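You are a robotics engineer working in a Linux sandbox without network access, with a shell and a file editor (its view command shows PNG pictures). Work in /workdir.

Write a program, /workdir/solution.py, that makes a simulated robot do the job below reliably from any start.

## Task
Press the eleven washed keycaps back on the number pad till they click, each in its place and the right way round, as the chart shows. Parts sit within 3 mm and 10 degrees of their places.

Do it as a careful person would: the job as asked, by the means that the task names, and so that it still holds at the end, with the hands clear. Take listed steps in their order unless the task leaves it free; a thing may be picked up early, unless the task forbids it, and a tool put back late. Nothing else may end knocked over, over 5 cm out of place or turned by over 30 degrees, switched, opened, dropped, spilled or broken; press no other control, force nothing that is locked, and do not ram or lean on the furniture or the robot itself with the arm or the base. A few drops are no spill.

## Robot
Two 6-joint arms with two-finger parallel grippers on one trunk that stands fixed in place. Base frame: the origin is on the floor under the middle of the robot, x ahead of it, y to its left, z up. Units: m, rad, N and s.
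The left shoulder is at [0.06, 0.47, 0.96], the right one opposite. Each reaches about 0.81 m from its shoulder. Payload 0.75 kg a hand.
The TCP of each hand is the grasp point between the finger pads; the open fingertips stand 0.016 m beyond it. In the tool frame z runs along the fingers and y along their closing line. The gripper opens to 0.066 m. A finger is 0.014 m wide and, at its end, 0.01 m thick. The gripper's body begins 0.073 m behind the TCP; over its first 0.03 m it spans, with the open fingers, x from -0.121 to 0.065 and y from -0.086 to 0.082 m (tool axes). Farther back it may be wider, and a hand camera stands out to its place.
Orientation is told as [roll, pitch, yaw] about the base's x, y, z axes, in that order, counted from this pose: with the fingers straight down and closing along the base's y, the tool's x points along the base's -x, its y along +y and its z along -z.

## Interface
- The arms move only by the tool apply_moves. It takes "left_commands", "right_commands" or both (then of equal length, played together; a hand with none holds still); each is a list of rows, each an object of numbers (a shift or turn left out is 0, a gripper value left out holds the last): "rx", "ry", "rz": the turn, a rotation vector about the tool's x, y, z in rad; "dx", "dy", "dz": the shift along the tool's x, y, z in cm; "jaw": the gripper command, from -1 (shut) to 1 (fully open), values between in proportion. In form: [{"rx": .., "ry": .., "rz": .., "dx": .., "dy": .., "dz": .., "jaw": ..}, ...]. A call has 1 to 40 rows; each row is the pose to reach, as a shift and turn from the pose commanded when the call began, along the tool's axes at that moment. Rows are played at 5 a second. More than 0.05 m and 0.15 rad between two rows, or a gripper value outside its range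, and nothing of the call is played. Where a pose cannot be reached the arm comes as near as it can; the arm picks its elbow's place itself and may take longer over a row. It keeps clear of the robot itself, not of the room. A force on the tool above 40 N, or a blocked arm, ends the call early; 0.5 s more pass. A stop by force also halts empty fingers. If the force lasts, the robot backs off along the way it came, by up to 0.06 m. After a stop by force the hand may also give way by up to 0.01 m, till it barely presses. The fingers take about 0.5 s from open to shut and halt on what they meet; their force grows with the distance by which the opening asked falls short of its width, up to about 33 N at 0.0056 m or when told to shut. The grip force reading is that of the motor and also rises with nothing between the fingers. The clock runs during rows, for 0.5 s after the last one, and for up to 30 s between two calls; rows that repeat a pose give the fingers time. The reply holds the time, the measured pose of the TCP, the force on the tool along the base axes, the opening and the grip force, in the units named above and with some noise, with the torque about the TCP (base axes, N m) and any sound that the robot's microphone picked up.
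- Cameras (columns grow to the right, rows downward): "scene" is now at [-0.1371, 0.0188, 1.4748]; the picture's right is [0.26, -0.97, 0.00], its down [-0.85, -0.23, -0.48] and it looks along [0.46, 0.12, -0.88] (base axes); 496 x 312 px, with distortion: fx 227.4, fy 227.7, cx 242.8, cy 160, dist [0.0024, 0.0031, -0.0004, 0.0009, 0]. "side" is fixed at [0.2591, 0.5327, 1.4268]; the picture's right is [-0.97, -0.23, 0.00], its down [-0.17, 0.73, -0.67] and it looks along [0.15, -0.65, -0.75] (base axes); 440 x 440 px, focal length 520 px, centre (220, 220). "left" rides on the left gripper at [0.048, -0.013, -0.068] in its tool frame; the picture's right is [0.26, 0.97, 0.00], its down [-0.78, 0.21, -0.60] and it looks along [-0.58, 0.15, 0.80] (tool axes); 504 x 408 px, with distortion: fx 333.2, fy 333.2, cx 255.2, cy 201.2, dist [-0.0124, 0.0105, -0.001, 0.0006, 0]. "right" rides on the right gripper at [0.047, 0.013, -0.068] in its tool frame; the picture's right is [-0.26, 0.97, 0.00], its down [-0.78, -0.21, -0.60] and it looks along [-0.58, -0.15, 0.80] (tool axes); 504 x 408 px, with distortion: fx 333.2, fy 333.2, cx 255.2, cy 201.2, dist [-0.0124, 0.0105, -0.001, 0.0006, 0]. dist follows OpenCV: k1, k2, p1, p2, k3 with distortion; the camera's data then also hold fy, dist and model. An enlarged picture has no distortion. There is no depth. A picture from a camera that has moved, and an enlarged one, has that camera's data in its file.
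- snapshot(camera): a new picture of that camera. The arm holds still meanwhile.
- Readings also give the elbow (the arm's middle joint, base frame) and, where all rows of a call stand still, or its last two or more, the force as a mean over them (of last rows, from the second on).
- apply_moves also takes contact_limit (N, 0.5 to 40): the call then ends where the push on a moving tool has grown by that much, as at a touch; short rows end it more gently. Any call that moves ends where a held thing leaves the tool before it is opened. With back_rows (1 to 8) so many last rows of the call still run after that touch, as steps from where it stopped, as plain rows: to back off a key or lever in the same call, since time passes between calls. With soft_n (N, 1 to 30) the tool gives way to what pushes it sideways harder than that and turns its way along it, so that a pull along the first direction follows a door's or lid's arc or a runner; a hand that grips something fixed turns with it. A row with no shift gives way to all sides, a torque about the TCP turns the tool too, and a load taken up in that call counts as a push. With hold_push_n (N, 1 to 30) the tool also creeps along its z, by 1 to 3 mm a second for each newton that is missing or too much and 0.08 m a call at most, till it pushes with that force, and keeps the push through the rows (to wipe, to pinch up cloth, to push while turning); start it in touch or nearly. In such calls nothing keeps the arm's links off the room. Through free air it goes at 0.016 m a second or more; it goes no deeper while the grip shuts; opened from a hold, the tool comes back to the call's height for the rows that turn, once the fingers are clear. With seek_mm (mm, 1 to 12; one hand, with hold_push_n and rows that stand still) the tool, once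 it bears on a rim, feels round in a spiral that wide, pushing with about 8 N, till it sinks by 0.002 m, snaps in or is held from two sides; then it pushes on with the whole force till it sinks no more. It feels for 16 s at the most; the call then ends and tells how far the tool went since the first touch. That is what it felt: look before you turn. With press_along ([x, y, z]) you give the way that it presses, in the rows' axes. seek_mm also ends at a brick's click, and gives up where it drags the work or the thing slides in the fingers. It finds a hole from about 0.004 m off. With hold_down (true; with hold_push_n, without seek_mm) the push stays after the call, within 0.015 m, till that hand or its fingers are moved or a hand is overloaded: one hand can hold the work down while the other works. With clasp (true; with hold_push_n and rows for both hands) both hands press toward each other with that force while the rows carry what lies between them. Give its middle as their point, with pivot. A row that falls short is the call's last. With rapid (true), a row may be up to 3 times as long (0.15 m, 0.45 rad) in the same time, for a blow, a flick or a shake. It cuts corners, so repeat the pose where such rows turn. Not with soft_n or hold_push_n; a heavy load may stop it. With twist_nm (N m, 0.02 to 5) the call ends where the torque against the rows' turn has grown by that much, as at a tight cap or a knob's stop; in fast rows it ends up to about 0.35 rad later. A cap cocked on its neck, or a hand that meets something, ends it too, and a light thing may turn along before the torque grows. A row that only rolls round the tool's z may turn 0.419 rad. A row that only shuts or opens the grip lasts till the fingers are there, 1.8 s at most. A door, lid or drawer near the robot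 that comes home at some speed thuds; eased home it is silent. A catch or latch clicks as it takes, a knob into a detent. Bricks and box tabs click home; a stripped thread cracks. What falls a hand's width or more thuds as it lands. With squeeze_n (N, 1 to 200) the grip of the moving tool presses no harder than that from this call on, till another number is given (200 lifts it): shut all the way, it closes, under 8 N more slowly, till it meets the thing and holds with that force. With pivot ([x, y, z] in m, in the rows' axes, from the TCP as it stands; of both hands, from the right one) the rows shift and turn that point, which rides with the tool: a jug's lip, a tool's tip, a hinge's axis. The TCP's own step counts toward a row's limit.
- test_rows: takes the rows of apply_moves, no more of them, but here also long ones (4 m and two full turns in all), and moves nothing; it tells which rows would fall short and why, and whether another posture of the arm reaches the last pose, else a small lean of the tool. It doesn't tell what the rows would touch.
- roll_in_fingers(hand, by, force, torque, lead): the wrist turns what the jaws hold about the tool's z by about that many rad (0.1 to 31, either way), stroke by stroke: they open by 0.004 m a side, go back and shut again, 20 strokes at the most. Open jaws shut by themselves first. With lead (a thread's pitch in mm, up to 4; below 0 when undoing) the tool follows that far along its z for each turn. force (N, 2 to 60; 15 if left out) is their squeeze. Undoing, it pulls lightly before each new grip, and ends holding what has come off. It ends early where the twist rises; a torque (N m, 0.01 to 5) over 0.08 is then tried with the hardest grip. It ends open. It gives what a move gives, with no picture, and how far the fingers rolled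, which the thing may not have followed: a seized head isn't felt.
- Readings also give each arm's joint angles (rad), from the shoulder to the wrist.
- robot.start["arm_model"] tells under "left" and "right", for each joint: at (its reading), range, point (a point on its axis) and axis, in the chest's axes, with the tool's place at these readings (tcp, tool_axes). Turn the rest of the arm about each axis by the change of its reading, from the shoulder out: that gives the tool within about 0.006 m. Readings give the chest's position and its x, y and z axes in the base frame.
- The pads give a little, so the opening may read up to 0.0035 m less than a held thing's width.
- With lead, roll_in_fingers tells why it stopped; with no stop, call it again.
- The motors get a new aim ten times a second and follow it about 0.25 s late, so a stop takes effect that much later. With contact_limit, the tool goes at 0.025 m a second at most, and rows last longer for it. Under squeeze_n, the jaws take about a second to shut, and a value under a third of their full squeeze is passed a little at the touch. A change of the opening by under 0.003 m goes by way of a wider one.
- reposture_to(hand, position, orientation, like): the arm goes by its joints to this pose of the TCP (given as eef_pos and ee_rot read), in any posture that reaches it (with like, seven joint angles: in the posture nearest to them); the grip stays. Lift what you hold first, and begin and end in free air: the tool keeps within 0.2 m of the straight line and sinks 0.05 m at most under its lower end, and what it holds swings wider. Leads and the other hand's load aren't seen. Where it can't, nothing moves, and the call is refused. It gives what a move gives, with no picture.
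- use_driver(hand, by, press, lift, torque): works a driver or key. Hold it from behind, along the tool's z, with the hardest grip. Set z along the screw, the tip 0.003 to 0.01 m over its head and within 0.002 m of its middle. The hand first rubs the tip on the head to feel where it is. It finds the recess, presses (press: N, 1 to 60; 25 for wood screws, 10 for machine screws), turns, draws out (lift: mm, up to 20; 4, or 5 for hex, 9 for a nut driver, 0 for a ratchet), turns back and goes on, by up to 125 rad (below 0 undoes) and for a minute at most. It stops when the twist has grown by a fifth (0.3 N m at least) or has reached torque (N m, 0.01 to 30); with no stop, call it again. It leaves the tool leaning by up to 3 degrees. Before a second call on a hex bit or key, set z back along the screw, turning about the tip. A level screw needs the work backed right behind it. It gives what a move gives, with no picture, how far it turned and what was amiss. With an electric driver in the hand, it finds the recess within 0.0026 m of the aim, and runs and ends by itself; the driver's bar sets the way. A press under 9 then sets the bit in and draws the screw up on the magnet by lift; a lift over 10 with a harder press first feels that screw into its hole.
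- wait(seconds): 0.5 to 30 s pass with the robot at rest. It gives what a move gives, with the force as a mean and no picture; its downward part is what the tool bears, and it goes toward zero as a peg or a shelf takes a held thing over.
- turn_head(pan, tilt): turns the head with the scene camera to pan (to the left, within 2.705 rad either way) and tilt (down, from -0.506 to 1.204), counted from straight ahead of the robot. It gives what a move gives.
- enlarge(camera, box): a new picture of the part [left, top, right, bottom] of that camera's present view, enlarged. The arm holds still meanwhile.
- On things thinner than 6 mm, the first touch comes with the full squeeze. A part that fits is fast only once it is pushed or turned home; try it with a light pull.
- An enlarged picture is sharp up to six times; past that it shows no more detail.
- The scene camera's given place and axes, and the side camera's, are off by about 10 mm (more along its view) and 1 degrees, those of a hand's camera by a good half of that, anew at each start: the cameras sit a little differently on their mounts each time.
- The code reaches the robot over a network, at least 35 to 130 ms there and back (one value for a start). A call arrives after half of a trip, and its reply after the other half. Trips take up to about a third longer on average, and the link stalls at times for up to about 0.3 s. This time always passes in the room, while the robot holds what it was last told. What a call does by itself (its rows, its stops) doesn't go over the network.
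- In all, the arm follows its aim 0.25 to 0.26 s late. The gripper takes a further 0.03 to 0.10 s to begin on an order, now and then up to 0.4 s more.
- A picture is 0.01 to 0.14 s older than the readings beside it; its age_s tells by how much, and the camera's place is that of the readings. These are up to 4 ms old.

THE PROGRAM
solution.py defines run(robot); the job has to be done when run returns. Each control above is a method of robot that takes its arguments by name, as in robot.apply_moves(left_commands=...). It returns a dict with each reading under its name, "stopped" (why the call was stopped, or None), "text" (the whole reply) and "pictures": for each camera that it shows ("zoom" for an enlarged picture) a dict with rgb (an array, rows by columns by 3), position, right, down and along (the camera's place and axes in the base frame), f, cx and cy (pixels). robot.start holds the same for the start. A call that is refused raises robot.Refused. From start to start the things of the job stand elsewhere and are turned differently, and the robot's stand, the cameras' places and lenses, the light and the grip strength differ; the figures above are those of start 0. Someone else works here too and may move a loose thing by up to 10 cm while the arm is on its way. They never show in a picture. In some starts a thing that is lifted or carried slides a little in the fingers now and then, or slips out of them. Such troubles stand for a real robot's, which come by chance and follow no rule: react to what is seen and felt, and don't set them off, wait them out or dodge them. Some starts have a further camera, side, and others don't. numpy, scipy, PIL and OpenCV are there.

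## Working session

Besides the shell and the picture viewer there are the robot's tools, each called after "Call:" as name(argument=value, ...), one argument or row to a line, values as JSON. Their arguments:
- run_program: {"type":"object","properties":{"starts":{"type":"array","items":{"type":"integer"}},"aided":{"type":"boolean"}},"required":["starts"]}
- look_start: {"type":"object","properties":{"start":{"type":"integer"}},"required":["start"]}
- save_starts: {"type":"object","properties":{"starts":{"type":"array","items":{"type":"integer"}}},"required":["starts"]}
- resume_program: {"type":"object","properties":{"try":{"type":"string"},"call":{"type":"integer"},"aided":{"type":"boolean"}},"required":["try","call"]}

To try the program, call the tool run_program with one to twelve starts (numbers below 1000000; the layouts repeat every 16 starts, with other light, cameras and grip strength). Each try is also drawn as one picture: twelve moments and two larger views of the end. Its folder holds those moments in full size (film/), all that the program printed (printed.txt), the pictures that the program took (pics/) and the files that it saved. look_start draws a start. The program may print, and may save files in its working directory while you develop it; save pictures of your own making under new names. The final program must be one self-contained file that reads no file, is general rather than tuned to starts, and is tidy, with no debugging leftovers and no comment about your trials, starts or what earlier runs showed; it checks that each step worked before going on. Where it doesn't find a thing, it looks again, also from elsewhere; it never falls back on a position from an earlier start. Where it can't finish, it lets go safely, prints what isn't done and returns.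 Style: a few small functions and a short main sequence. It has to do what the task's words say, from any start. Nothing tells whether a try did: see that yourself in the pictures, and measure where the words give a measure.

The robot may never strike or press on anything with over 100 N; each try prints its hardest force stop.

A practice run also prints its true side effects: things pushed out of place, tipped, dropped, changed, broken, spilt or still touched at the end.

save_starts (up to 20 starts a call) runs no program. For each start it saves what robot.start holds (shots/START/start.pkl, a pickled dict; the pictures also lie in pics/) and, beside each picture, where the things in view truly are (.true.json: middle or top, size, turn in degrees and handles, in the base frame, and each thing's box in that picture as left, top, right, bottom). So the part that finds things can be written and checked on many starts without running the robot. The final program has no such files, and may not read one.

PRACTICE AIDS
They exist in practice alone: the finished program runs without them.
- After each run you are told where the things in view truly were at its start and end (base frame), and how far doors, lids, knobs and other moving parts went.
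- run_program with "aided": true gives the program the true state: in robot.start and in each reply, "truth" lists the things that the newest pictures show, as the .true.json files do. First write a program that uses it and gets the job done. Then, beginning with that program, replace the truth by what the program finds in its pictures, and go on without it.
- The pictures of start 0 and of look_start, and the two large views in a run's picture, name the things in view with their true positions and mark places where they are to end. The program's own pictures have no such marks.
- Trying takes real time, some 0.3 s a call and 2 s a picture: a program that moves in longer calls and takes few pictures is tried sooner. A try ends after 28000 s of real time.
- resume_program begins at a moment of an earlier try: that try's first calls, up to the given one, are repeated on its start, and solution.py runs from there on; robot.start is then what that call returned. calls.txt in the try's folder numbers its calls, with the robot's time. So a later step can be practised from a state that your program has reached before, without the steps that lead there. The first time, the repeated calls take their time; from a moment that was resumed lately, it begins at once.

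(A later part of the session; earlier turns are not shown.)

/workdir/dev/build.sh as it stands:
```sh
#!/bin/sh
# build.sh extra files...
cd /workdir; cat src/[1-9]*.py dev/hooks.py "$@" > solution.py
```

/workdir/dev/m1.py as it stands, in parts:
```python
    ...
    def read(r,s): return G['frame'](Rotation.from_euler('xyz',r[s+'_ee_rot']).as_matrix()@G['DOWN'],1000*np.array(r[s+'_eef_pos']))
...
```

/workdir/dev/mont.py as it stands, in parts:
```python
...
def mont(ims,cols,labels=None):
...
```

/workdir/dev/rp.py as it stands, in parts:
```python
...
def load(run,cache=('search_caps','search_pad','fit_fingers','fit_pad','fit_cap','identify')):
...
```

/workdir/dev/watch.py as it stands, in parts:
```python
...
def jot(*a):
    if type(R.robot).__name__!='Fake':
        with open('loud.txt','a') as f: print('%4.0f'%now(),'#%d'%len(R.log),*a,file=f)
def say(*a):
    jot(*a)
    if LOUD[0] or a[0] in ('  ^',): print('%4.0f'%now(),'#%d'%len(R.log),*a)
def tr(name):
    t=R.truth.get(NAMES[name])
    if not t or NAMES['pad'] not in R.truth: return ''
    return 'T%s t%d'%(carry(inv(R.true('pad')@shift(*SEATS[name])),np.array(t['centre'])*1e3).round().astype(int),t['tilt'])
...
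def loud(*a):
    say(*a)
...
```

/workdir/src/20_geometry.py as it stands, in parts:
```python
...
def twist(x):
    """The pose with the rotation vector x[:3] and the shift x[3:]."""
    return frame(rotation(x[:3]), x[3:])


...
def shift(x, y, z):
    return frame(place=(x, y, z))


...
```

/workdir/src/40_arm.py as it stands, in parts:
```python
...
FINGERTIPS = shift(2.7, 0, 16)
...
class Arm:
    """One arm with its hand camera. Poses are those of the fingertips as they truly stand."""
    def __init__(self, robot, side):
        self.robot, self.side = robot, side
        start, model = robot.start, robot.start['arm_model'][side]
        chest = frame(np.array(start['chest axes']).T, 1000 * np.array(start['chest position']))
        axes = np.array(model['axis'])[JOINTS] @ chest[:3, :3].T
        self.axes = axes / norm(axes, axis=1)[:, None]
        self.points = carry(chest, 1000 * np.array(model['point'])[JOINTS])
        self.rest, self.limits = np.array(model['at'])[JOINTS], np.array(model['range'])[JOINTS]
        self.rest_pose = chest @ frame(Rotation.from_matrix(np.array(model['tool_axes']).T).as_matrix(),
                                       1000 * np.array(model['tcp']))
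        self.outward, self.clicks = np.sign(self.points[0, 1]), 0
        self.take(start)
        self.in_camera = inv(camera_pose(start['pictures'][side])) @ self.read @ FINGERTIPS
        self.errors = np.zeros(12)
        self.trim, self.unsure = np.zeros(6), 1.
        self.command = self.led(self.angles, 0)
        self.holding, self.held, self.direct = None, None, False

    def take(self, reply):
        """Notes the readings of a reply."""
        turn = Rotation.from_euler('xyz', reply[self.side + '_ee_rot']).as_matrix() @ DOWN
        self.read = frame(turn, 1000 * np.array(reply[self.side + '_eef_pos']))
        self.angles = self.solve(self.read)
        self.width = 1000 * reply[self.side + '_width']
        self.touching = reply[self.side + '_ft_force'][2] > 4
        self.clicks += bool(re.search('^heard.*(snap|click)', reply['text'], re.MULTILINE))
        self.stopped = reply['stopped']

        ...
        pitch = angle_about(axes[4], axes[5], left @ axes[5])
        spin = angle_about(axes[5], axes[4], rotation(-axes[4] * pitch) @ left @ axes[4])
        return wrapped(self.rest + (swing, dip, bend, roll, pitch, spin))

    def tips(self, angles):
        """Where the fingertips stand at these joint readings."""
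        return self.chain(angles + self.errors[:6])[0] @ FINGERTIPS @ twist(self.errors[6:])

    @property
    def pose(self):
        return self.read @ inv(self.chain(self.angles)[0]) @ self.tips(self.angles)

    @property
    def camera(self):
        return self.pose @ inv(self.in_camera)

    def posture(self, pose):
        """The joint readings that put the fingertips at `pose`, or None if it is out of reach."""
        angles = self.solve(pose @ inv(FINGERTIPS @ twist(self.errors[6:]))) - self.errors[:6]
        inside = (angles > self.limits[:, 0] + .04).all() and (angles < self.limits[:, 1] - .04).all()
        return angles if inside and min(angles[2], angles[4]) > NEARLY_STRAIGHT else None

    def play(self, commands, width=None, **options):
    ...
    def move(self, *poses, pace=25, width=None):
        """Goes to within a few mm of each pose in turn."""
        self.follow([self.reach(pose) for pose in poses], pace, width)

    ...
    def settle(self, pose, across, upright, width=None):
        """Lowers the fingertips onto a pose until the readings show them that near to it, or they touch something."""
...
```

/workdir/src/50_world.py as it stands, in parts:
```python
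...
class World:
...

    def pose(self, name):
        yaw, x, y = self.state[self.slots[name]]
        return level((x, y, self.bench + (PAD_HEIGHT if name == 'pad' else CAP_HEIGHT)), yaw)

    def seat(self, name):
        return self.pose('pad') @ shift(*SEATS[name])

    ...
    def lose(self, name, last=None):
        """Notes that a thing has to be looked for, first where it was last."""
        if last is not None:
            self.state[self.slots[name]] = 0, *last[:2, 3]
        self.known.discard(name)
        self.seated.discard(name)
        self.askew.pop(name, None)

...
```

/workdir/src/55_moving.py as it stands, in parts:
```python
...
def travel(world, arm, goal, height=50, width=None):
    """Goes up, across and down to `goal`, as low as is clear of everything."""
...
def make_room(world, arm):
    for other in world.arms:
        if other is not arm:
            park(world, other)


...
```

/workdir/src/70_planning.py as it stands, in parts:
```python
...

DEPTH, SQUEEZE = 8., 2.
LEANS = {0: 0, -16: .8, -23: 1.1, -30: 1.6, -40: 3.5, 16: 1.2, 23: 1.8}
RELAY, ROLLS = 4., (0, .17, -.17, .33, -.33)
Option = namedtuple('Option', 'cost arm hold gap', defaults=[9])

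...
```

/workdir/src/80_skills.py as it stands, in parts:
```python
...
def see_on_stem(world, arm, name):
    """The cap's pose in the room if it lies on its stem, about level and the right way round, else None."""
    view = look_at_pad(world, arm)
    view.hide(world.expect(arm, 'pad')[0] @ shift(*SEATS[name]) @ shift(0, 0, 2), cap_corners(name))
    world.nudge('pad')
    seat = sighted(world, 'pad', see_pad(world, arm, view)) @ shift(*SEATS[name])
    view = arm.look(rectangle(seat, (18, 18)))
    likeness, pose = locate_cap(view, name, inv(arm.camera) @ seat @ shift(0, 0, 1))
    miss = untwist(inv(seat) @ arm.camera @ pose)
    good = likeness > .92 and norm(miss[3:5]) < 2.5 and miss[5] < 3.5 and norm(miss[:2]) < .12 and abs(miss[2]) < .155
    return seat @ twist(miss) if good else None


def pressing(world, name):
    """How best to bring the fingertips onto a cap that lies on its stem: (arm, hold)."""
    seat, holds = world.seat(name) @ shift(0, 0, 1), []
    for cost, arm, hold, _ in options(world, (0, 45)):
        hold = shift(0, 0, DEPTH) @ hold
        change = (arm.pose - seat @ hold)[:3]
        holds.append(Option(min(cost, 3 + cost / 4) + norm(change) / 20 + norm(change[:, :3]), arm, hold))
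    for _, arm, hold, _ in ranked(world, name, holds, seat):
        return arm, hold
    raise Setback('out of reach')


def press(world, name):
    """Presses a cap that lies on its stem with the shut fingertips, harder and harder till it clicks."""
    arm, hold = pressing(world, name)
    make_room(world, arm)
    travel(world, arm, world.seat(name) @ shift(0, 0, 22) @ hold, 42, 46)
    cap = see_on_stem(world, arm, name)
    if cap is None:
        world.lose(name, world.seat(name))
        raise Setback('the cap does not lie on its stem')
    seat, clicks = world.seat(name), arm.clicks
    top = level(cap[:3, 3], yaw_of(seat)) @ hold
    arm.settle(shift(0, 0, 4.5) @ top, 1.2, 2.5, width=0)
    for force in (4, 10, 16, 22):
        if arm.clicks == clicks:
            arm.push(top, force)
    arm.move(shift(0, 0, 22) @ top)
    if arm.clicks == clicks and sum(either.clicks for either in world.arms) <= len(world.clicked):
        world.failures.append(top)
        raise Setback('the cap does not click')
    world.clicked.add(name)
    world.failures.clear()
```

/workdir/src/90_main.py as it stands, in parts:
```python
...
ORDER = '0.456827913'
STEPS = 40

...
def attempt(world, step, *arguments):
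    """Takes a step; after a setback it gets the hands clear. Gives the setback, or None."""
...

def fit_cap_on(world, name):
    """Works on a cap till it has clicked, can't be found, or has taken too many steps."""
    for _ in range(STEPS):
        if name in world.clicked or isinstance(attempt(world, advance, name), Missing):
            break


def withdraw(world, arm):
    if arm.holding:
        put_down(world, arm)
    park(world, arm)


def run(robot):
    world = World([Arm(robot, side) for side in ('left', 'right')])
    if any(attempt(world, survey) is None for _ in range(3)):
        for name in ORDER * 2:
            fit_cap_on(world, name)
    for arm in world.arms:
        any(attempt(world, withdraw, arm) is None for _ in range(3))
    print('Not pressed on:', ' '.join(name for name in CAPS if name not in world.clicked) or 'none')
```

```bash
cd /workdir && cat > dev/ps.py <<'EOF'
import pickle,sys,re,glob,numpy as np
from scipy.spatial.transform import Rotation
np.set_printoptions(precision=1,suppress=True,linewidth=200)
rows=[]
for run in sum((sorted(glob.glob(a)) for a in sys.argv[1:]),[]):
    start,log=pickle.load(open(run+'/log.pkl','rb'))
    L=open(run+'/loud.txt').read().split('\n')
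    for i,l in enumerate(L):
        m=re.search(r'#(\d+) (click (\S)|  \^ the cap does not click)',l)
        if not m: continue
        c=int(m[1]); j=max(j for j in range(i) if 'lies xyz' in L[j]); a=int(re.search(r'#(\d+)',L[j])[1])
        calls=log[a:c]; side='left' if 'left_commands' in calls[0][1] else 'right'
        P=[(k,r) for n,k,r in calls if side+'_commands' in k and len(k[side+'_commands'])==2]
        first=next((q for q,(n,k,r) in enumerate(calls) if side+'_commands' in k and len(k[side+'_commands'])==2),None)
        if first is None: print('no push',run,l); continue
        r0=calls[first-1][2]; Rm=Rotation.from_euler('xyz',r0[side+'_ee_rot']).as_matrix()@np.diag([-1.,1,-1]); 
        def tip(r): return np.array(r[side+'_eef_pos'])*1e3+Rotation.from_euler('xyz',r[side+'_ee_rot']).as_matrix()@np.diag([-1.,1,-1])@(2.7,0,16)
        q=r0[side+'_joint angles']; out=np.array([np.cos(q[0]),np.sin(q[0]),0]); sd=np.cross((0,0,1),out)
        B=np.array([out,sd,(0,0,1)]); lean=np.degrees(np.arcsin(B@Rm[:,2]))[:2]
        s=' '.join('(%.1f %.1f %.1f|%.0f)'%(*(B@(tip(r)-tip(r0))),r[side+'_ft_force'][2]) for k,r in P)
        rows.append((len(P)+(m[3] is None),np.hypot(*lean),'%s %s %s el %.2f lean %3.0f %3.0f %s'%(run[-6:],m[3] or 'FAIL',side[0],q[3],*lean,s)))
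for r in sorted(rows): print(r[2])
EOF
python3 dev/ps.py 'runs/027*' 'runs/029*'
```

```text
art112 3 l el 0.84 lean   7 -12 (-1.6 1.5 -6.3|8)
tart37 1 l el 1.04 lean  -8 -15 (0.2 0.5 -7.2|7)
tart44 3 l el 0.82 lean   7 -20 (-1.1 1.3 -5.8|9)
tart44 9 l el 0.70 lean  11 -26 (-2.1 1.9 -9.4|7)
tart44 5 r el 0.67 lean  13 -27 (-1.4 3.3 -7.3|8)
art122 8 r el 0.77 lean  27 -16 (-2.6 1.3 -9.4|8)
art122 7 r el 0.65 lean  26 -18 (-1.0 2.8 -7.2|7)
art122 9 r el 0.90 lean  27 -16 (-2.6 0.9 -7.0|8)
tart50 2 r el 1.50 lean  -0  -1 (-0.8 -0.1 -5.4|9) (-1.2 0.1 -6.4|13)
tart50 8 r el 1.33 lean  -1  -1 (0.4 -0.4 -4.6|7) (0.4 -0.2 -5.6|12)
tart50 6 r el 1.47 lean  -0  -1 (-0.6 -0.2 -4.8|8) (-0.3 -0.4 -6.0|14)
tart63 . l el 1.46 lean   1  -1 (-0.1 0.1 -4.2|7) (0.3 0.1 -5.3|15)
tart50 1 r el 1.40 lean  -0  -1 (-1.5 0.6 -6.1|7) (-1.6 0.4 -7.2|11)
tart50 5 r el 1.40 lean   0  -1 (-1.2 0.2 -5.4|7) (-1.1 0.3 -6.4|11)
tart50 3 r el 1.56 lean  -0  -1 (-1.6 0.4 -7.0|9) (-1.9 -0.1 -8.1|12)
tart50 9 r el 1.41 lean  -0  -1 (0.1 -0.5 -4.4|8) (-0.1 -0.6 -5.5|12)
tart50 . r el 1.63 lean  -0  -1 (-1.0 0.5 -4.1|8) (-1.2 -0.0 -5.0|11)
tart63 7 l el 1.42 lean   1  -1 (0.5 1.5 -5.1|8) (0.3 1.9 -6.3|11)
art112 5 r el 0.79 lean  -0   1 (-1.2 -0.4 -5.6|6) (-1.2 -0.3 -6.9|12)
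tart63 0 l el 1.59 lean   1  -1 (0.4 2.3 -5.4|7) (0.2 2.3 -6.7|10)
art112 6 r el 0.95 lean  -1   1 (0.4 -0.4 -6.2|8) (0.3 -0.4 -7.2|13)
tart37 2 r el 0.92 lean  -1  -1 (-2.0 -0.4 -5.0|6) (-2.3 -0.5 -6.3|13)
tart50 0 r el 1.53 lean  -1  -1 (-0.4 -0.3 -3.3|9) (-0.2 -0.2 -4.2|11)
tart50 7 r el 1.25 lean  -1  -1 (-0.8 -0.4 -4.2|9) (-1.0 -0.6 -5.2|12)
art112 0 r el 0.94 lean   1   1 (-1.4 0.8 -5.3|7) (-1.3 0.7 -6.5|12)
tart50 4 r el 1.34 lean  -0  -1 (-1.0 0.1 -5.2|9) (-1.2 0.4 -6.1|13)
tart63 9 l el 1.24 lean   1  -1 (1.1 0.8 -4.7|8) (1.2 0.7 -5.6|12)
art112 2 r el 0.95 lean  -0   2 (0.6 -0.2 -7.2|8) (0.4 -0.1 -8.4|15)
tart37 6 r el 0.78 lean  -1  -1 (-1.1 -0.2 -5.5|7) (-1.4 -0.3 -6.5|11)
tart63 8 l el 1.35 lean   2  -1 (0.3 1.5 -6.2|8) (-0.2 1.5 -7.2|12)
tart37 0 r el 1.04 lean  -1  -2 (-0.3 -0.7 -3.1|9) (-0.8 -1.0 -4.3|14)
tart63 4 l el 1.52 lean   2   0 (0.1 1.1 -4.8|7) (0.2 1.4 -6.1|11)
tart63 3 l el 1.38 lean   2  -1 (0.1 -0.2 -5.4|9) (0.3 -0.3 -6.5|12)
tart63 5 l el 1.43 lean   2   0 (1.0 -0.2 -4.5|9) (1.2 -0.1 -5.6|12)
tart63 6 l el 1.35 lean   2  -0 (0.3 -0.4 -7.1|6) (0.2 -0.7 -8.2|12)
art112 1 l el 0.95 lean  -2   1 (-0.1 -0.4 -5.8|7) (-0.1 -0.1 -7.0|12)
art112 8 l el 0.85 lean   7 -12 (-0.9 1.5 -6.8|8) (-1.0 2.0 -8.2|13)
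tart37 9 r el 0.82 lean   4  14 (-1.5 -3.1 -6.4|8) (-1.7 -3.3 -7.3|15)
tart44 0 l el 0.93 lean   5 -14 (-1.4 0.7 -4.2|6) (-1.4 1.0 -5.2|12)
tart44 1 l el 0.89 lean   5 -14 (-1.5 0.4 -6.1|8) (-1.4 0.9 -6.8|12)
tart37 8 r el 1.02 lean  14  -8 (-2.0 0.8 -5.9|6) (-2.8 1.1 -6.9|10)
art112 4 r el 1.03 lean  12  12 (0.1 -0.9 -5.2|6) (-0.3 -1.4 -6.5|10)
tart37 4 l el 1.01 lean  -8 -15 (1.9 1.5 -5.5|8) (1.9 2.2 -6.4|12)
tart37 5 l el 0.84 lean  -8 -15 (0.6 2.2 -7.7|7) (1.0 2.5 -8.7|12)
art112 7 r el 0.95 lean  12  13 (-1.4 -2.1 -6.9|6) (-2.1 -2.1 -8.2|12)
art112 . l el 1.12 lean -15 -10 (1.2 0.6 -5.7|8) (1.3 0.5 -7.0|12)
art112 9 l el 0.86 lean -14 -12 (1.5 1.9 -6.2|6) (1.7 1.7 -7.9|12)
tart37 7 r el 0.77 lean   6  20 (-0.3 -3.4 -5.9|8) (-0.5 -3.6 -7.2|14)
tart44 7 l el 0.78 lean   9 -20 (-1.9 1.4 -6.5|6) (-2.0 1.4 -7.9|10)
art122 . r el 0.83 lean   9  20 (-1.7 -2.6 -7.5|7) (-2.1 -2.9 -8.5|12)
art122 0 r el 0.71 lean  11  19 (-2.1 -2.8 -5.6|7) (-2.4 -3.1 -6.7|13)
tart44 6 r el 0.92 lean  19  13 (-0.0 -1.8 -7.2|8) (-1.0 -2.2 -7.7|12)
tart37 3 l el 0.92 lean -12 -21 (0.3 1.9 -5.0|8) (0.5 1.9 -6.3|13)
tart37 . l el 0.98 lean -12 -20 (1.2 3.2 -6.7|7) (1.6 3.9 -7.6|9)
tart44 2 r el 0.88 lean  21  12 (-2.5 -1.6 -7.4|7) (-3.2 -1.9 -8.6|11)
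art122 3 r el 1.06 lean  23   6 (-3.5 -1.0 -9.0|6) (-4.4 -1.3 -10.0|10)
art122 2 r el 0.90 lean  20 -14 (-0.4 2.3 -7.9|7) (-0.6 1.9 -9.3|13)
art122 1 l el 0.78 lean -11 -22 (1.5 -0.1 -8.3|8) (1.5 1.0 -9.3|13)
art122 6 r el 0.84 lean  21 -13 (-2.9 1.7 -8.4|6) (-3.1 2.1 -9.9|11)
tart44 . l el 0.85 lean -22 -16 (2.4 1.0 -5.4|8) (2.1 1.9 -6.7|11)
tart44 8 l el 0.84 lean  12 -26 (-2.2 1.4 -5.5|6) (-2.5 1.5 -6.7|12)
tart44 4 r el 0.88 lean  25  17 (-0.0 -2.6 -6.5|7) (-0.9 -2.7 -7.7|11)
art122 5 r el 0.94 lean  27 -17 (-4.0 1.7 -8.8|6) (-4.3 1.7 -10.3|12)
art122 4 r el 0.84 lean  26 -18 (-2.7 1.3 -7.2|7) (-3.6 1.3 -7.9|10)
tart63 1 l el 1.54 lean   1  -1 (0.8 1.8 -5.5|6) (0.9 1.8 -5.7|11) (0.7 1.7 -6.5|16)
tart63 2 l el 1.47 lean   1  -0 (0.8 1.5 -5.8|6) (0.8 1.5 -6.0|10) (1.1 2.0 -6.9|15)
art112 FAIL l el 1.04 lean -14 -11 (2.1 1.3 -4.6|6) (3.4 2.5 -6.9|14) (3.4 3.0 -7.2|17) (3.9 3.8 -7.8|23)
tart44 FAIL r el 0.92 lean  20  12 (-2.1 -3.2 -3.8|7) (-3.0 -4.8 -5.9|14) (-4.4 -5.2 -6.4|18) (-4.9 -5.5 -6.7|25)
art122 FAIL r el 1.02 lean  21 -13 (-2.6 1.9 -6.3|6) (-4.0 2.7 -7.7|12) (-6.1 3.7 -8.6|19) (-6.6 4.5 -8.9|22)
```

```bash
cd /workdir && cat dev/mont.py; ls runs/028_start122/pics | grep png | sed -n '1,8p;60,64p'; python3 - <<'EOF'
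L=[l.split() for l in open('/workdir/runs/028_start122/calls.txt')]
k=0; out=[]
for i,l in enumerate(L):
    if l[3]=='enlarge':
        k+=1
        if L[i-1][3]=='enlarge' and L[i+1][3]=='apply_moves' and L[i+2][3]=='apply_moves' and L[i+3][3]=='apply_moves' and L[i-2][3]=='apply_moves' and L[i-3][3]=='apply_moves' and L[i-4][3]!='enlarge': out.append((k,l[0],l[1]))
print(out)
EOF
```

```text
import sys,cv2,numpy as np
def mont(ims,cols,labels=None):
    H=max(i.shape[0] for i in ims); W=max(i.shape[1] for i in ims)
    rows=(len(ims)+cols-1)//cols
    out=np.zeros((H*rows,W*cols,3),np.uint8)
    for k,i in enumerate(ims):
        if i.ndim==2: i=cv2.cvtColor(i,cv2.COLOR_GRAY2BGR)
        y,x=k//cols*H,k%cols*W
        out[y:y+i.shape[0],x:x+i.shape[1]]=i
        if labels: cv2.putText(out,str(labels[k]),(x+3,y+14),0,.45,(0,255,255),1)
    return out
if __name__=='__main__':
    cv2.imwrite(sys.argv[1],mont([cv2.imread(f) for f in sys.argv[3:]],int(sys.argv[2]),[f.split('/')[-1] for f in sys.argv[3:]]))
000_left.png
000_right.png
000_scene.png
000_side.png
005_zoom.png
006_zoom.png
010_zoom.png
012_zoom.png
201_zoom.png
202_zoom.png
209_zoom.png
210_zoom.png
212_zoom.png
[(34, '90', '158.7'), (36, '95', '163.9'), (48, '141', '240.1'), (50, '146', '245.3'), (73, '229', '383.3'), (75, '234', '388.4'), (84, '260', '423.2'), (86, '265', '428.9'), (97, '297', '470.5'), (106, '327', '515.3'), (108, '332', '521.0'), (120, '380', '603.3'), (122, '385', '609.1'), (124, '394', '621.1'), (270, '670', '1004.6'), (272, '675', '1010.1'), (288, '739', '1111.5'), (302, '796', '1205.6')]
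```

```bash
cd /workdir && python3 - <<'EOF'
import sys,glob,cv2; sys.path.insert(0,'dev'); from mont import mont
F=sorted(glob.glob('runs/028_start122/pics/*_zoom.png'))
ks=[73,75,84,86,97,99,108,122,124,272,len(F)-1,len(F)]
cv2.imwrite('out/m.png',mont([cv2.resize(cv2.imread(F[k-1]),None,fx=.7,fy=.7,interpolation=cv2.INTER_AREA) for k in ks],4,ks))
EOF
```

```text
(no output)
```

View /workdir/out/m.png

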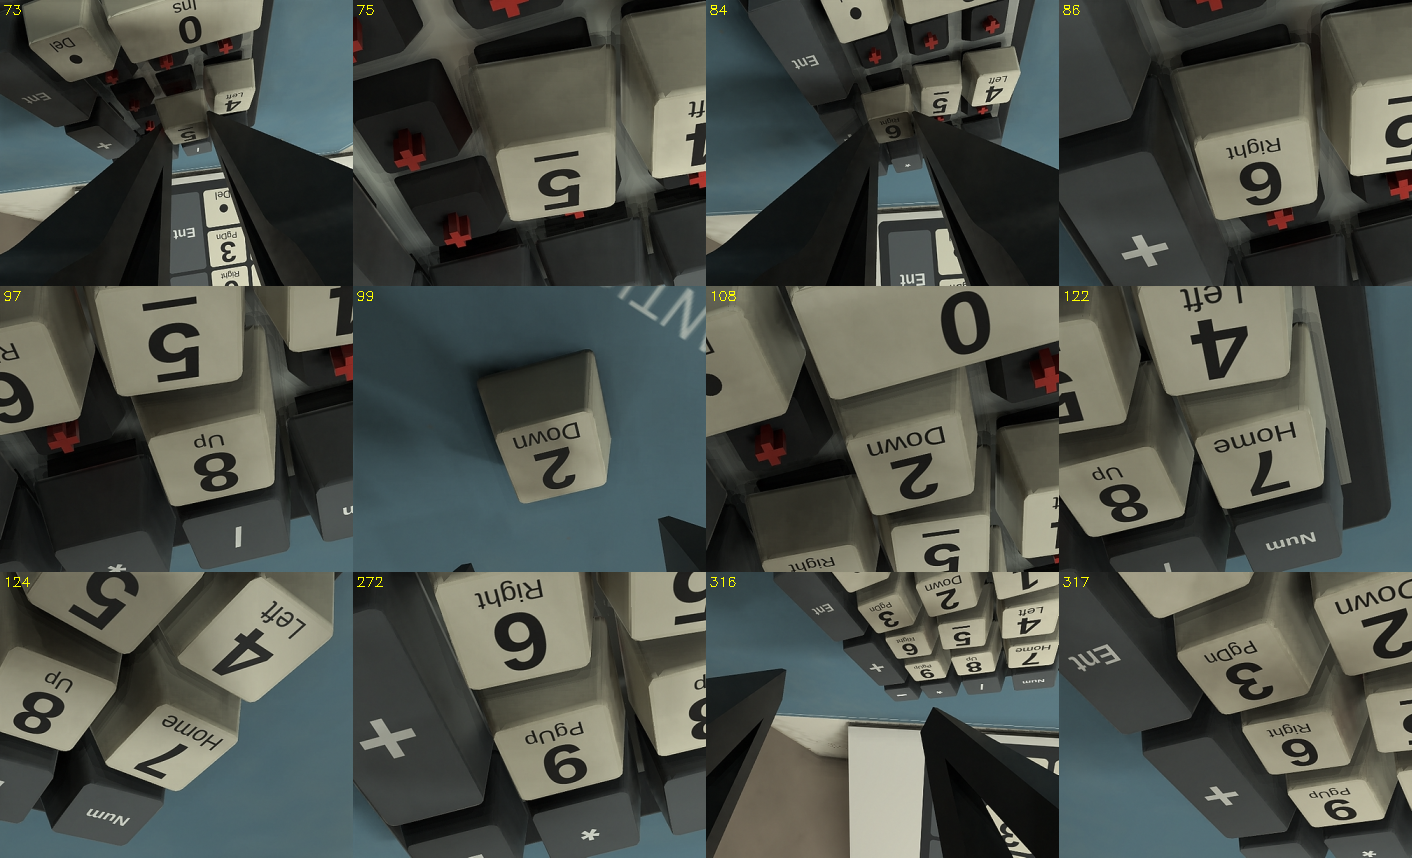

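```bash
cd /workdir && python3 - <<'EOF'
def sub(p,a,b):
    s=open(p).read(); assert s.count(a)==1,(p,a); open(p,'w').write(s.replace(a,b))
sub('src/40_arm.py',"self.outward, self.clicks = np.sign(self.points[0, 1]), 0","self.outward, self.clicks, self.pops = np.sign(self.points[0, 1]), 0, []")
sub('src/40_arm.py',"""        self.clicks += bool(re.search('^heard.*(snap|click)', reply['text'], re.MULTILINE))
""","""        heard = ' '.join(re.findall('^heard.*', reply['text'], re.MULTILINE))
        self.clicks += len(re.findall('snap|click', heard))
        self.pops += [(self.read @ FINGERTIPS)[:3, 3]] * heard.count('pop')
""")
sub('src/50_world.py',"""    def pose(self, name):
""","""    @property
    def loose(self):
        \"\"\"How many of the caps that had clicked have popped off since, going by the sounds.\"\"\"
        return len(self.clicked) - sum(arm.clicks - len(arm.pops) for arm in self.arms)

    def pose(self, name):
""")
sub('src/50_world.py',"""        self.known.discard(name)
        self.seated.discard(name)
""","""        for names in (self.known, self.seated, self.clicked):
            names.discard(name)
""")
sub('src/80_skills.py',"""    good = likeness > .92 and norm(miss[3:5]) < 2.5 and miss[5] < 3.5 and norm(miss[:2]) < .12 and abs(miss[2]) < .155
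    return seat @ twist(miss) if good else None
""","""    straight = norm(miss[:2]) < .12 and abs(miss[2]) < (.17 if name in world.clicked else .14)
    return seat @ twist(miss) if likeness > .92 and norm(miss[3:5]) < 2.5 and miss[5] < 3.5 and straight else None
""")
sub('src/80_skills.py',"""    for force in (4, 10, 16, 22):
        if arm.clicks == clicks:
            arm.push(top, force)
""","""    arm.push(shift(0, 0, -3) @ top, 0)
    for force in (4, 10, 15, 20):
        if arm.clicks == clicks and norm((arm.pose - top)[:2, 3]) < 4.5 - force / 10:
            arm.push(top, force)
""")
sub('src/80_skills.py',"arm.clicks == clicks and sum(either.clicks for either in world.arms) <= len(world.clicked):","arm.clicks == clicks and world.loose >= 0:")
sub('src/80_skills.py','"""Presses a cap that lies on its stem with the shut fingertips, harder and harder till it clicks."""','"""Presses a cap that lies on its stem with the shut fingertips, harder and harder till it clicks or they slide."""')
s=open('src/90_main.py').read()
a=s.index('def fit_cap_on'); b=s.index('def withdraw')
s=s[:a]+'''def fasten(world):
    """Presses caps again, from where a pop was heard outward, till the one that came loose has clicked."""
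    pops = np.array([place for arm in world.arms for place in arm.pops])
    near = sorted(world.clicked, key=lambda name: norm(pops - world.seat(name)[:3, 3], axis=1).min())
    for name in near[:3] + near[:6] + near:
        if world.loose > 0 and name in world.clicked:
            attempt(world, advance, name)


def fit_caps_on(world):
    """Works on each cap till it has clicked, can't be found, or has taken too many steps."""
    steps = dict.fromkeys(ORDER, STEPS)
    while name := next((name for name in ORDER if steps[name] and name not in world.clicked), None):
        steps[name] = 0 if isinstance(attempt(world, advance, name), Missing) else steps[name] - 1
        if name in world.clicked and world.loose > 0:
            fasten(world)


'''+s[b:]
s=s.replace("""        for name in ORDER * 2:
            fit_cap_on(world, name)
""","""        for _ in range(ROUNDS):
            fit_caps_on(world)
""").replace("STEPS = 40","ROUNDS, STEPS = 2, 40")
s=s.rstrip('\n')+"""
    if world.loose > 0:
        print('Come loose again:', world.loose)
"""
open('src/90_main.py','w').write(s)
EOF
cat > dev/x14.py <<'EOF'
# logs the press, and pops a neighbour on purpose
_push=Arm.push; TOP=[None]
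def push(s,pose,force):
    _push(s,pose,force); d=(s.pose-pose)[:3,3]; z=s.pose[:3,2]; u=z[:2]/(norm(z[:2])+1e-9)
    jot('    push %d lean %.0f ahead %.1f side %.1f z %.1f F %.0f'%(force,np.degrees(np.arccos(-z[2])),d[:2]@u,d[0]*u[1]-d[1]*u[0],d[2],R.log[-1][2][s.side+'_ft_force'][2]))
Arm.push=push
_press=press; POPPED=set()
def press(world,name):
    _press(world,name)
    if name in POPS and name not in POPPED:
        POPPED.add(name); victim=POPS[name]; arm,hold=pressing(world,victim); n=len(arm.pops); make_room(world,arm)
        for way in ((0,1),(0,-1),(-1,0)):
            top=world.seat(victim)@shift(7*way[0],7*way[1],0)@hold@shift(0,0,0)
            top=shift(*world.seat(victim)[:3,:2]@np.array(way)*5)@top
            travel(world,arm,shift(0,0,15)@top,42,0); arm.settle(shift(0,0,4.5)@top,1.5,2.5,width=0)
            for f in (5,12,20,27):
                if len(arm.pops)==n: _push(arm,top,f)
            arm.move(shift(0,0,22)@top); say('POP try',victim,way,len(arm.pops)-n,tr(victim))
            if len(arm.pops)>n: break
POPS={'5':'4'}
EOF
sh dev/build.sh dev/watch.py dev/x14.py
```

```text
(no output)
```

Call:
run_program(
  starts=[122,140,133,128],
  aided=true,
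)

```text
start 122: the program ran to its end; ended at 1081 s after 688 calls; force stops 1, the hardest at 40 N; side effects: none; picture: runs/030_start122/film.png
truly, at the start (base frame, m): number pad middle [0.537, -0.025, 0.754], turned -74.0 degrees; nine keycap middle [0.644, 0.074, 0.746], turned 94.0 degrees; eight keycap middle [0.421, 0.043, 0.746], turned -79.0 degrees; seven keycap middle [0.51, -0.15, 0.746], turned 153.0 degrees; six keycap middle [0.5, -0.197, 0.746], turned -57.0 degrees; five keycap middle [0.441, -0.045, 0.746], turned -177.0 degrees; four keycap middle [0.427, -0.096, 0.746], turned 17.0 degrees; three keycap middle [0.534, 0.174, 0.746], turned -80.0 degrees; two keycap middle [0.422, -0.163, 0.746], turned -44.0 degrees; one keycap middle [0.518, 0.101, 0.746], turned -132.0 degrees; point keycap middle [0.486, 0.162, 0.746], turned 138.0 degrees; zero keycap middle [0.622, -0.135, 0.746], turned 150.0 degrees; new memory stick middle [0.43, 0.33, 0.763], turned -90.0 degrees; new memory stick middle [0.47, 0.33, 0.763], turned -90.0 degrees
truly, at the end (base frame, m): number pad middle [0.524, -0.04, 0.754], turned -69.0 degrees; nine keycap middle [0.542, -0.043, 0.763], turned -69.0 degrees; eight keycap middle [0.535, -0.025, 0.763], turned -67.0 degrees; seven keycap middle [0.528, -0.008, 0.763], turned -71.0 degrees; six keycap middle [0.524, -0.05, 0.763], turned -69.0 degrees; five keycap middle [0.517, -0.032, 0.763], turned -69.0 degrees; four keycap middle [0.51, -0.014, 0.763], turned -69.0 degrees; three keycap middle [0.506, -0.057, 0.763], turned -70.0 degrees; two keycap middle [0.499, -0.039, 0.763], turned -68.0 degrees; one keycap middle [0.492, -0.021, 0.763], turned -63.0 degrees; point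 keycap middle [0.488, -0.064, 0.763], turned -68.0 degrees; zero keycap middle [0.478, -0.037, 0.763], turned -66.0 degrees; new memory stick middle [0.43, 0.33, 0.763], turned -90.0 degrees; new memory stick middle [0.47, 0.33, 0.763], turned -90.0 degrees; new clock cell middle [0.533, 0.314, 0.758], turned -90.0 degrees; red graphics card middle [0.59, 0.373, 0.786], turned -90.0 degrees
advance('.',): stopped in row 5 (left hand): the held thing left the tool; the commanded pose is now the measured one
advance('5',): stopped in row 5 (right hand): the held thing left the tool; the commanded pose is now the measured one
advance('5',): stopped in row 2 (right hand): the force on the tool passed its limit at 40 N (the readings are from after the stop); the commanded pose is now the measured one
advance('2',): it is not where it was
advance('2',): the cap does not click
advance('7',): it is not where it was
advance('7',): the cap does not lie on its stem
advance('7',): the cap does not click
advance('9',): the cap does not click
Not pressed on: none
calls 688 pictures 199 cpu 68

start 140: the program ran to its end; ended at 947 s after 590 calls; force stops 0; side effects: none; picture: runs/030_start140/film.png
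truly, at the start (base frame, m): number pad middle [0.499, -0.011, 0.754], turned -100.0 degrees; nine keycap middle [0.596, 0.126, 0.746], turned -4.0 degrees; eight keycap middle [0.514, 0.148, 0.746], turned 63.0 degrees; seven keycap middle [0.405, -0.076, 0.746], turned 101.0 degrees; six keycap middle [0.454, -0.189, 0.746], turned -60.0 degrees; five keycap middle [0.402, -0.021, 0.746], turned 29.0 degrees; four keycap middle [0.373, -0.124, 0.746], turned -27.0 degrees; three keycap middle [0.426, 0.208, 0.746], turned -78.0 degrees; two keycap middle [0.505, -0.182, 0.746], turned 56.0 degrees; one keycap middle [0.483, 0.078, 0.746], turned -155.0 degrees; point keycap middle [0.473, 0.22, 0.746], turned 108.0 degrees; zero keycap middle [0.531, -0.126, 0.746], turned 164.0 degrees; new memory stick middle [0.38, 0.33, 0.763], turned -90.0 degrees; new memory stick middle [0.42, 0.33, 0.763], turned -90.0 degrees; small gold heatsink middle [0.518, 0.24, 0.747], turned -82.0 degrees; new clock cell middle [0.483, 0.314, 0.758], turned -90.0 degrees
truly, at the end (base frame, m): number pad middle [0.493, -0.022, 0.754], turned -97.0 degrees; nine keycap middle [0.507, -0.033, 0.763], turned -92.0 degrees; eight keycap middle [0.509, -0.014, 0.763], turned -96.0 degrees; seven keycap middle [0.511, 0.005, 0.763], turned -96.0 degrees; six keycap middle [0.488, -0.031, 0.763], turned -96.0 degrees; five keycap middle [0.49, -0.012, 0.763], turned -96.0 degrees; four keycap middle [0.492, 0.007, 0.763], turned -96.0 degrees; three keycap middle [0.469, -0.029, 0.763], turned -99.0 degrees; two keycap middle [0.471, -0.01, 0.763], turned -96.0 degrees; one keycap middle [0.474, 0.009, 0.763], turned -97.0 degrees; point keycap middle [0.45, -0.026, 0.763],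 turned -96.0 degrees; zero keycap middle [0.453, 0.002, 0.763], turned -95.0 degrees; new memory stick middle [0.38, 0.33, 0.763], turned -90.0 degrees; new memory stick middle [0.42, 0.33, 0.763], turned -90.0 degrees; red graphics card middle [0.54, 0.373, 0.786], turned -90.0 degrees; new clock cell middle [0.483, 0.314, 0.758], turned -90.0 degrees
advance('4',): it is not where it was
advance('8',): it is not where it was
advance('2',): the cap does not click
Not pressed on: none
calls 590 pictures 190 cpu 72

start 133: the program ran to its end; ended at 805 s after 511 calls; force stops 0; side effects: none; picture: runs/030_start133/film.png
truly, at the start (base frame, m): number pad middle [0.446, -0.036, 0.754], turned -66.0 degrees; nine keycap middle [0.473, 0.076, 0.746], turned 170.0 degrees; eight keycap middle [0.467, 0.195, 0.746], turned -163.0 degrees; seven keycap middle [0.502, -0.179, 0.746], turned 74.0 degrees; six keycap middle [0.399, -0.129, 0.746], turned 4.0 degrees; five keycap middle [0.365, 0.092, 0.746], turned -168.0 degrees; four keycap middle [0.412, -0.19, 0.746], turned -174.0 degrees; three keycap middle [0.357, 0.174, 0.746], turned 22.0 degrees; two keycap middle [0.368, -0.196, 0.746], turned 118.0 degrees; one keycap middle [0.489, 0.134, 0.746], turned 51.0 degrees; point keycap middle [0.531, 0.167, 0.746], turned 128.0 degrees; zero keycap middle [0.545, -0.15, 0.746], turned 91.0 degrees; new memory stick middle [0.38, 0.33, 0.763], turned -90.0 degrees; new memory stick middle [0.42, 0.33, 0.763], turned -90.0 degrees; small gold heatsink middle [0.518, 0.24, 0.747], turned -82.0 degrees; key layout chart middle [0.679, 0.074, 0.873], turned -92.0 degrees
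truly, at the end (base frame, m): number pad middle [0.445, -0.035, 0.754], turned -66.0 degrees; nine keycap middle [0.463, -0.038, 0.763], turned -67.0 degrees; eight keycap middle [0.455, -0.02, 0.763], turned -66.0 degrees; seven keycap middle [0.447, -0.003, 0.763], turned -65.0 degrees; six keycap middle [0.445, -0.045, 0.763], turned -66.0 degrees; five keycap middle [0.438, -0.028, 0.763], turned -59.0 degrees; four keycap middle [0.43, -0.011, 0.763], turned -66.0 degrees; three keycap middle [0.428, -0.053, 0.763], turned -66.0 degrees; two keycap middle [0.42, -0.036, 0.763], turned -66.0 degrees; one keycap middle [0.412, -0.018, 0.763], turned -71.0 degrees; point keycap middle [0.411, -0.061, 0.763], turned -68.0 degrees; zero keycap middle [0.399, -0.035, 0.763], turned -66.0 degrees; new memory stick middle [0.38, 0.33, 0.763], turned -90.0 degrees; new memory stick middle [0.42, 0.33, 0.763], turned -90.0 degrees; red graphics card middle [0.54, 0.373, 0.786], turned -90.0 degrees; new clock cell middle [0.483, 0.314, 0.758], turned -90.0 degrees
Not pressed on: none
calls 511 pictures 156 cpu 49

start 128: the program ran to its end; ended at 735 s after 466 calls; force stops 0; side effects: none; picture: runs/030_start128/film.png
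truly, at the start (base frame, m): number pad middle [0.416, -0.018, 0.754], turned -87.0 degrees; nine keycap middle [0.398, 0.062, 0.746], turned -115.0 degrees; eight keycap middle [0.35, 0.112, 0.746], turned 113.0 degrees; seven keycap middle [0.414, -0.121, 0.746], turned -104.0 degrees; six keycap middle [0.415, -0.185, 0.746], turned 147.0 degrees; five keycap middle [0.307, -0.015, 0.746], turned -46.0 degrees; four keycap middle [0.343, -0.127, 0.746], turned -34.0 degrees; three keycap middle [0.301, 0.198, 0.746], turned 132.0 degrees; two keycap middle [0.487, -0.145, 0.746], turned -79.0 degrees; one keycap middle [0.435, 0.106, 0.746], turned -97.0 degrees; point keycap middle [0.483, 0.122, 0.746], turned 156.0 degrees; zero keycap middle [0.521, -0.032, 0.746], turned -176.0 degrees; new memory stick middle [0.33, 0.33, 0.763], turned -90.0 degrees; small gold heatsink middle [0.468, 0.24, 0.747], turned -82.0 degrees; new memory stick middle [0.37, 0.33, 0.763], turned -90.0 degrees; new clock cell middle [0.433, 0.314, 0.758], turned -90.0 degrees
truly, at the end (base frame, m): number pad middle [0.416, -0.021, 0.754], turned -85.0 degrees; nine keycap middle [0.432, -0.03, 0.763], turned -86.0 degrees; eight keycap middle [0.431, -0.011, 0.763], turned -85.0 degrees; seven keycap middle [0.429, 0.008, 0.763], turned -85.0 degrees; six keycap middle [0.413, -0.031, 0.763], turned -87.0 degrees; five keycap middle [0.412, -0.012, 0.763], turned -92.0 degrees; four keycap middle [0.41, 0.007, 0.763], turned -85.0 degrees; three keycap middle [0.394, -0.033, 0.763], turned -87.0 degrees; two keycap middle [0.393, -0.014, 0.763], turned -86.0 degrees; one keycap middle [0.391, 0.005, 0.763], turned -87.0 degrees; point keycap middle [0.375, -0.034, 0.763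], turned -86.0 degrees; zero keycap middle [0.373, -0.006, 0.763], turned -85.0 degrees; new memory stick middle [0.33, 0.33, 0.763], turned -90.0 degrees; new memory stick middle [0.37, 0.33, 0.763], turned -90.0 degrees; red graphics card middle [0.49, 0.373, 0.786], turned -90.0 degrees; new clock cell middle [0.433, 0.314, 0.758], turned -90.0 degrees
advance('5',): out of reach
advance('3',): the cap does not click
Not pressed on: none
calls 466 pictures 153 cpu 54
```

```bash
cd /workdir; cat > dev/ps2.py <<'EOF'
import re,sys,glob
rows=[]
for f in sum((sorted(glob.glob(a+'/loud.txt')) for a in sys.argv[1:]),[]):
    cur=[]
    for l in open(f):
        m=re.search(r'push (\d+) lean (\S+) ahead (\S+) side (\S+) z (\S+) F (\S+)',l)
        if m: cur.append(m.groups())
        elif 'lies xyz' in l: cur=[]; lie=re.search(r'rot (\[.*?\])',l)[1]
        elif cur and ('click' in l):
            rows.append(('not click' in l,int(cur[0][1]),f.split('/')[1][-3:],l.split()[-1] if 'not' not in l else 'FAIL',' '.join('(%s %s %s|%s)'%c[2:] for c in cur),l[l.index('T['):].strip() if 'T[' in l else '')); cur=[]
for r in sorted(rows): print(*r[1:])
EOF
python3 dev/ps2.py 'runs/030*'; grep -h POP runs/030*/loud.txt; grep -n "40 N\|passed its limit" -B8 -A4 runs/030_start122/loud.txt | cut -c1-150
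```

```text
0 128 . (-0.2 -0.1 2.0|4) (-0.5 -0.9 -1.1|4) (-0.2 -0.3 -2.4|10) 
0 128 0 (1.3 -0.5 2.7|6) (1.4 -0.6 -0.4|7) (0.6 -1.1 -1.7|13) 
0 128 1 (1.0 0.1 2.1|4) (0.9 0.0 -1.2|7) (0.6 0.3 -2.3|10) 
0 128 2 (0.5 -0.5 2.3|4) (0.8 0.2 -1.8|5) 
0 128 5 (-0.2 1.0 2.5|5) (-0.9 0.4 -0.5|6) (-0.8 -0.1 -1.6|14) 
0 128 6 (1.9 -0.8 2.1|6) (0.9 -1.1 -0.9|7) (0.5 -1.4 -1.9|12) 
0 133 0 (1.0 -1.0 2.3|6) (0.9 -1.1 -0.8|8) (0.9 -0.9 -1.6|10) 
0 133 2 (0.8 -0.1 1.9|6) (0.1 0.0 -2.2|4) 
0 133 6 (1.2 -0.4 2.3|4) (1.0 -0.7 -0.9|8) (1.0 -0.6 -1.0|14) 
0 133 6 (1.2 0.1 2.0|5) (1.1 0.1 -1.1|5) (1.1 -0.2 -2.0|10) 
16 122 3 (-0.3 -0.0 1.0|3) (-1.3 -0.3 -2.1|5) (-1.5 -0.1 -3.3|9) 
16 122 6 (1.0 0.3 2.8|2) (-0.2 0.1 -2.1|5) (-1.8 0.3 -3.3|10) (-1.5 0.4 -3.6|15) 
16 128 3 (0.4 1.4 1.1|4) (-0.2 1.2 -2.2|7) (-0.2 1.3 -3.2|12) 
16 128 4 (0.9 1.0 1.8|1) (-1.1 -0.2 -1.7|5) (-1.1 -0.3 -2.9|10) 
16 128 7 (1.4 0.6 2.1|2) (1.1 0.5 -2.1|7) (0.2 -0.3 -3.0|9) 
16 128 8 (0.0 0.5 1.4|4) (0.3 0.6 -2.8|7) 
16 133 1 (0.3 -1.3 1.9|4) (-1.3 -1.3 -1.2|6) (-2.0 -1.1 -2.5|10) 
16 133 4 (0.1 0.1 1.6|3) (-0.4 -0.2 -1.6|6) (-1.2 0.1 -2.7|10) 
16 133 8 (0.3 -1.0 1.5|4) (0.2 -1.0 -1.6|5) (-0.9 -1.4 -2.7|10) 
16 140 6 (0.2 -0.6 1.7|3) (0.0 -0.7 -1.7|8) (-1.4 -0.9 -2.8|10) 
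23 122 . (0.6 2.1 1.4|2) (-0.1 1.3 -2.4|8) (-0.3 1.1 -3.5|11) 
23 122 0 (0.3 0.8 1.6|2) (-0.7 -0.5 -2.3|6) (-0.9 -0.6 -3.6|12) 
23 122 1 (-0.1 0.9 1.6|4) (-1.2 1.2 -1.8|7) (-0.9 1.0 -3.5|12) 
23 122 2 (-0.1 1.9 0.9|2) (-0.6 1.2 -3.5|6) 
23 122 5 (1.6 -0.2 1.1|4) (0.7 -0.2 -2.2|7) (-0.0 0.1 -3.5|11) 
23 128 9 (0.7 -1.1 1.1|3) (0.2 -1.0 -2.6|7) (-0.4 -1.2 -3.7|9) 
23 133 . (0.2 -0.4 1.9|3) (-0.5 -0.4 -1.5|6) (-2.2 -0.2 -2.7|10) 
23 133 5 (0.6 -0.9 1.5|2) (0.2 -0.9 -2.0|6) (-1.3 -0.7 -2.9|9) 
23 133 7 (0.4 0.4 1.9|3) (0.1 0.0 -3.7|8) 
23 133 9 (0.4 -0.9 1.4|4) (-2.2 -0.6 -2.0|6) (-2.0 -0.8 -3.3|11) 
23 140 . (0.5 -1.1 2.8|1) (-0.6 -0.8 -1.8|5) (-0.9 -0.7 -3.0|11) 
23 140 0 (0.4 0.1 1.9|4) (-0.2 -0.0 -1.4|7) (-1.3 -0.5 -2.5|11) 
23 140 1 (-0.0 -0.5 1.5|5) (-0.6 -0.6 -2.8|10) 
23 140 2 (0.2 -0.0 1.4|3) (-0.5 0.4 -2.3|7) (-0.9 0.3 -3.4|10) 
24 133 3 (0.9 -0.6 1.4|2) (-2.2 0.5 -3.0|5) (-3.5 0.5 -4.7|10) 
30 122 4 (0.7 0.4 1.5|2) (0.2 0.1 -2.1|8) (-1.0 0.6 -3.2|10) 
30 122 7 (0.5 1.6 1.1|3) (-0.7 1.1 -2.3|6) (-1.4 1.5 -3.1|9) 
30 122 9 (0.7 0.2 2.7|2) (-0.6 -0.1 -2.6|6) (-1.3 -0.1 -2.8|10) 
30 140 3 (-0.8 -0.1 0.8|4) (-1.9 -0.4 -3.3|5) 
30 140 4 (1.8 -0.1 2.0|2) (1.0 -0.9 -2.6|5) (-0.5 -1.3 -3.8|11) 
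30 140 5 (0.0 0.6 0.5|4) (-1.5 0.4 -3.0|8) (-1.5 0.7 -4.2|11) 
30 140 7 (1.8 -0.7 2.2|1) (-0.1 -0.7 -2.7|6) (-0.5 -1.0 -3.8|10) 
30 140 8 (-0.3 0.3 1.5|4) (-1.0 0.4 -1.6|7) (-1.3 0.0 -3.0|12) 
31 122 8 (1.2 -0.9 0.4|1) (-0.2 -1.0 -3.3|4) (-2.4 -1.1 -4.6|10) 
40 140 9 (0.4 -0.6 1.1|4) (-0.1 -0.9 -2.8|6) (-1.1 -0.3 -3.7|13) 
16 122 FAIL (-1.3 0.6 1.2|4) (-2.2 1.0 -1.7|4) (-4.2 0.8 -3.5|11) T[ 1 -1 -5] t0
16 128 FAIL (0.4 -0.5 2.6|6) (-0.7 -0.5 -1.5|6) (-1.0 -0.7 -2.1|12) (-1.3 -0.6 -2.4|16) (-1.6 -0.5 -3.0|20) T[ 0 -1 -5] t0
16 140 FAIL (0.1 -0.1 2.7|4) (-1.2 -0.1 -1.5|6) (-1.9 -0.4 -2.2|12) (-2.0 -0.5 -2.6|17) (-2.5 -0.7 -2.9|20) T[-1  0 -5] t0
24 122 FAIL (2.2 -1.0 2.8|2) (-1.0 -0.7 -3.7|5) (-2.7 -0.6 -4.8|9) (-2.8 -0.4 -5.2|13) T[ 1 -1 -6] t0
30 122 FAIL (0.2 0.1 2.6|2) (-2.3 -0.2 -2.8|6) (-4.6 -0.2 -3.8|11) T[ 0 -2 -5] t0
 456 #280 POP try 4 (0, 1) 0 T[ 0 -1 -6] t0
 466 #287 POP try 4 (0, -1) 0 T[ 1  0 -6] t0
 349 #210 POP try 4 (0, 1) 0 T[ 0 -1 -6] t0
 361 #218 POP try 4 (0, -1) 0 T[ 0 -1 -6] t0
 392 #232 POP try 4 (0, 1) 0 T[-1 -1 -6] t0
 402 #239 POP try 4 (0, -1) 0 T[-1 -1 -6] t0
 416 #248 POP try 4 (-1, 0) 0 T[ 1 -1 -6] t0
 415 #245 POP try 4 (0, 1) 0 T[ 0 -1 -6] t0
 425 #252 POP try 4 (0, -1) 0 T[ 0 -2 -6] t0
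 437 #260 POP try 4 (-1, 0) 0 T[ 0 -1 -6] t0
```

```bash
cd /workdir && python3 - <<'EOF'
def sub(p,a,b):
    s=open(p).read(); assert s.count(a)==1,(p,a); open(p,'w').write(s.replace(a,b))
sub('src/80_skills.py',"""        hold = shift(0, 0, DEPTH) @ hold
""","""        hold = shift(*DRIFT * hold[:2, 2], DEPTH) @ hold
""")
sub('src/70_planning.py',"DEPTH, SQUEEZE = 8., 2.\n","DEPTH, SQUEEZE = 8., 2.\n# Leaning fingertips give way backward as they press, by this much times the sine of the lean.\nDRIFT = 3.\n")
s=open('dev/x14.py').read()
s=s[:s.index('_press=press')]+'''_press=press; FAKED=set()
def press(world,name):
    arm=world.arms[0]
    if name in POPS.values() and name not in FAKED:
        FAKED.add(name); world.clicked.add(name); arm.clicks+=1; return say('faked',name)
    _press(world,name)
    if name in POPS and (name,1) not in FAKED:
        FAKED.add((name,1)); arm.pops.append((world.seat(name)[:3,3]*3+world.seat(POPS[name])[:3,3])/4); say('fake pop')
POPS={'6':'5','3':'.'}
'''
open('dev/x14.py','w').write(s)
EOF
sh dev/build.sh dev/watch.py dev/x14.py
```

```text
(no output)
```

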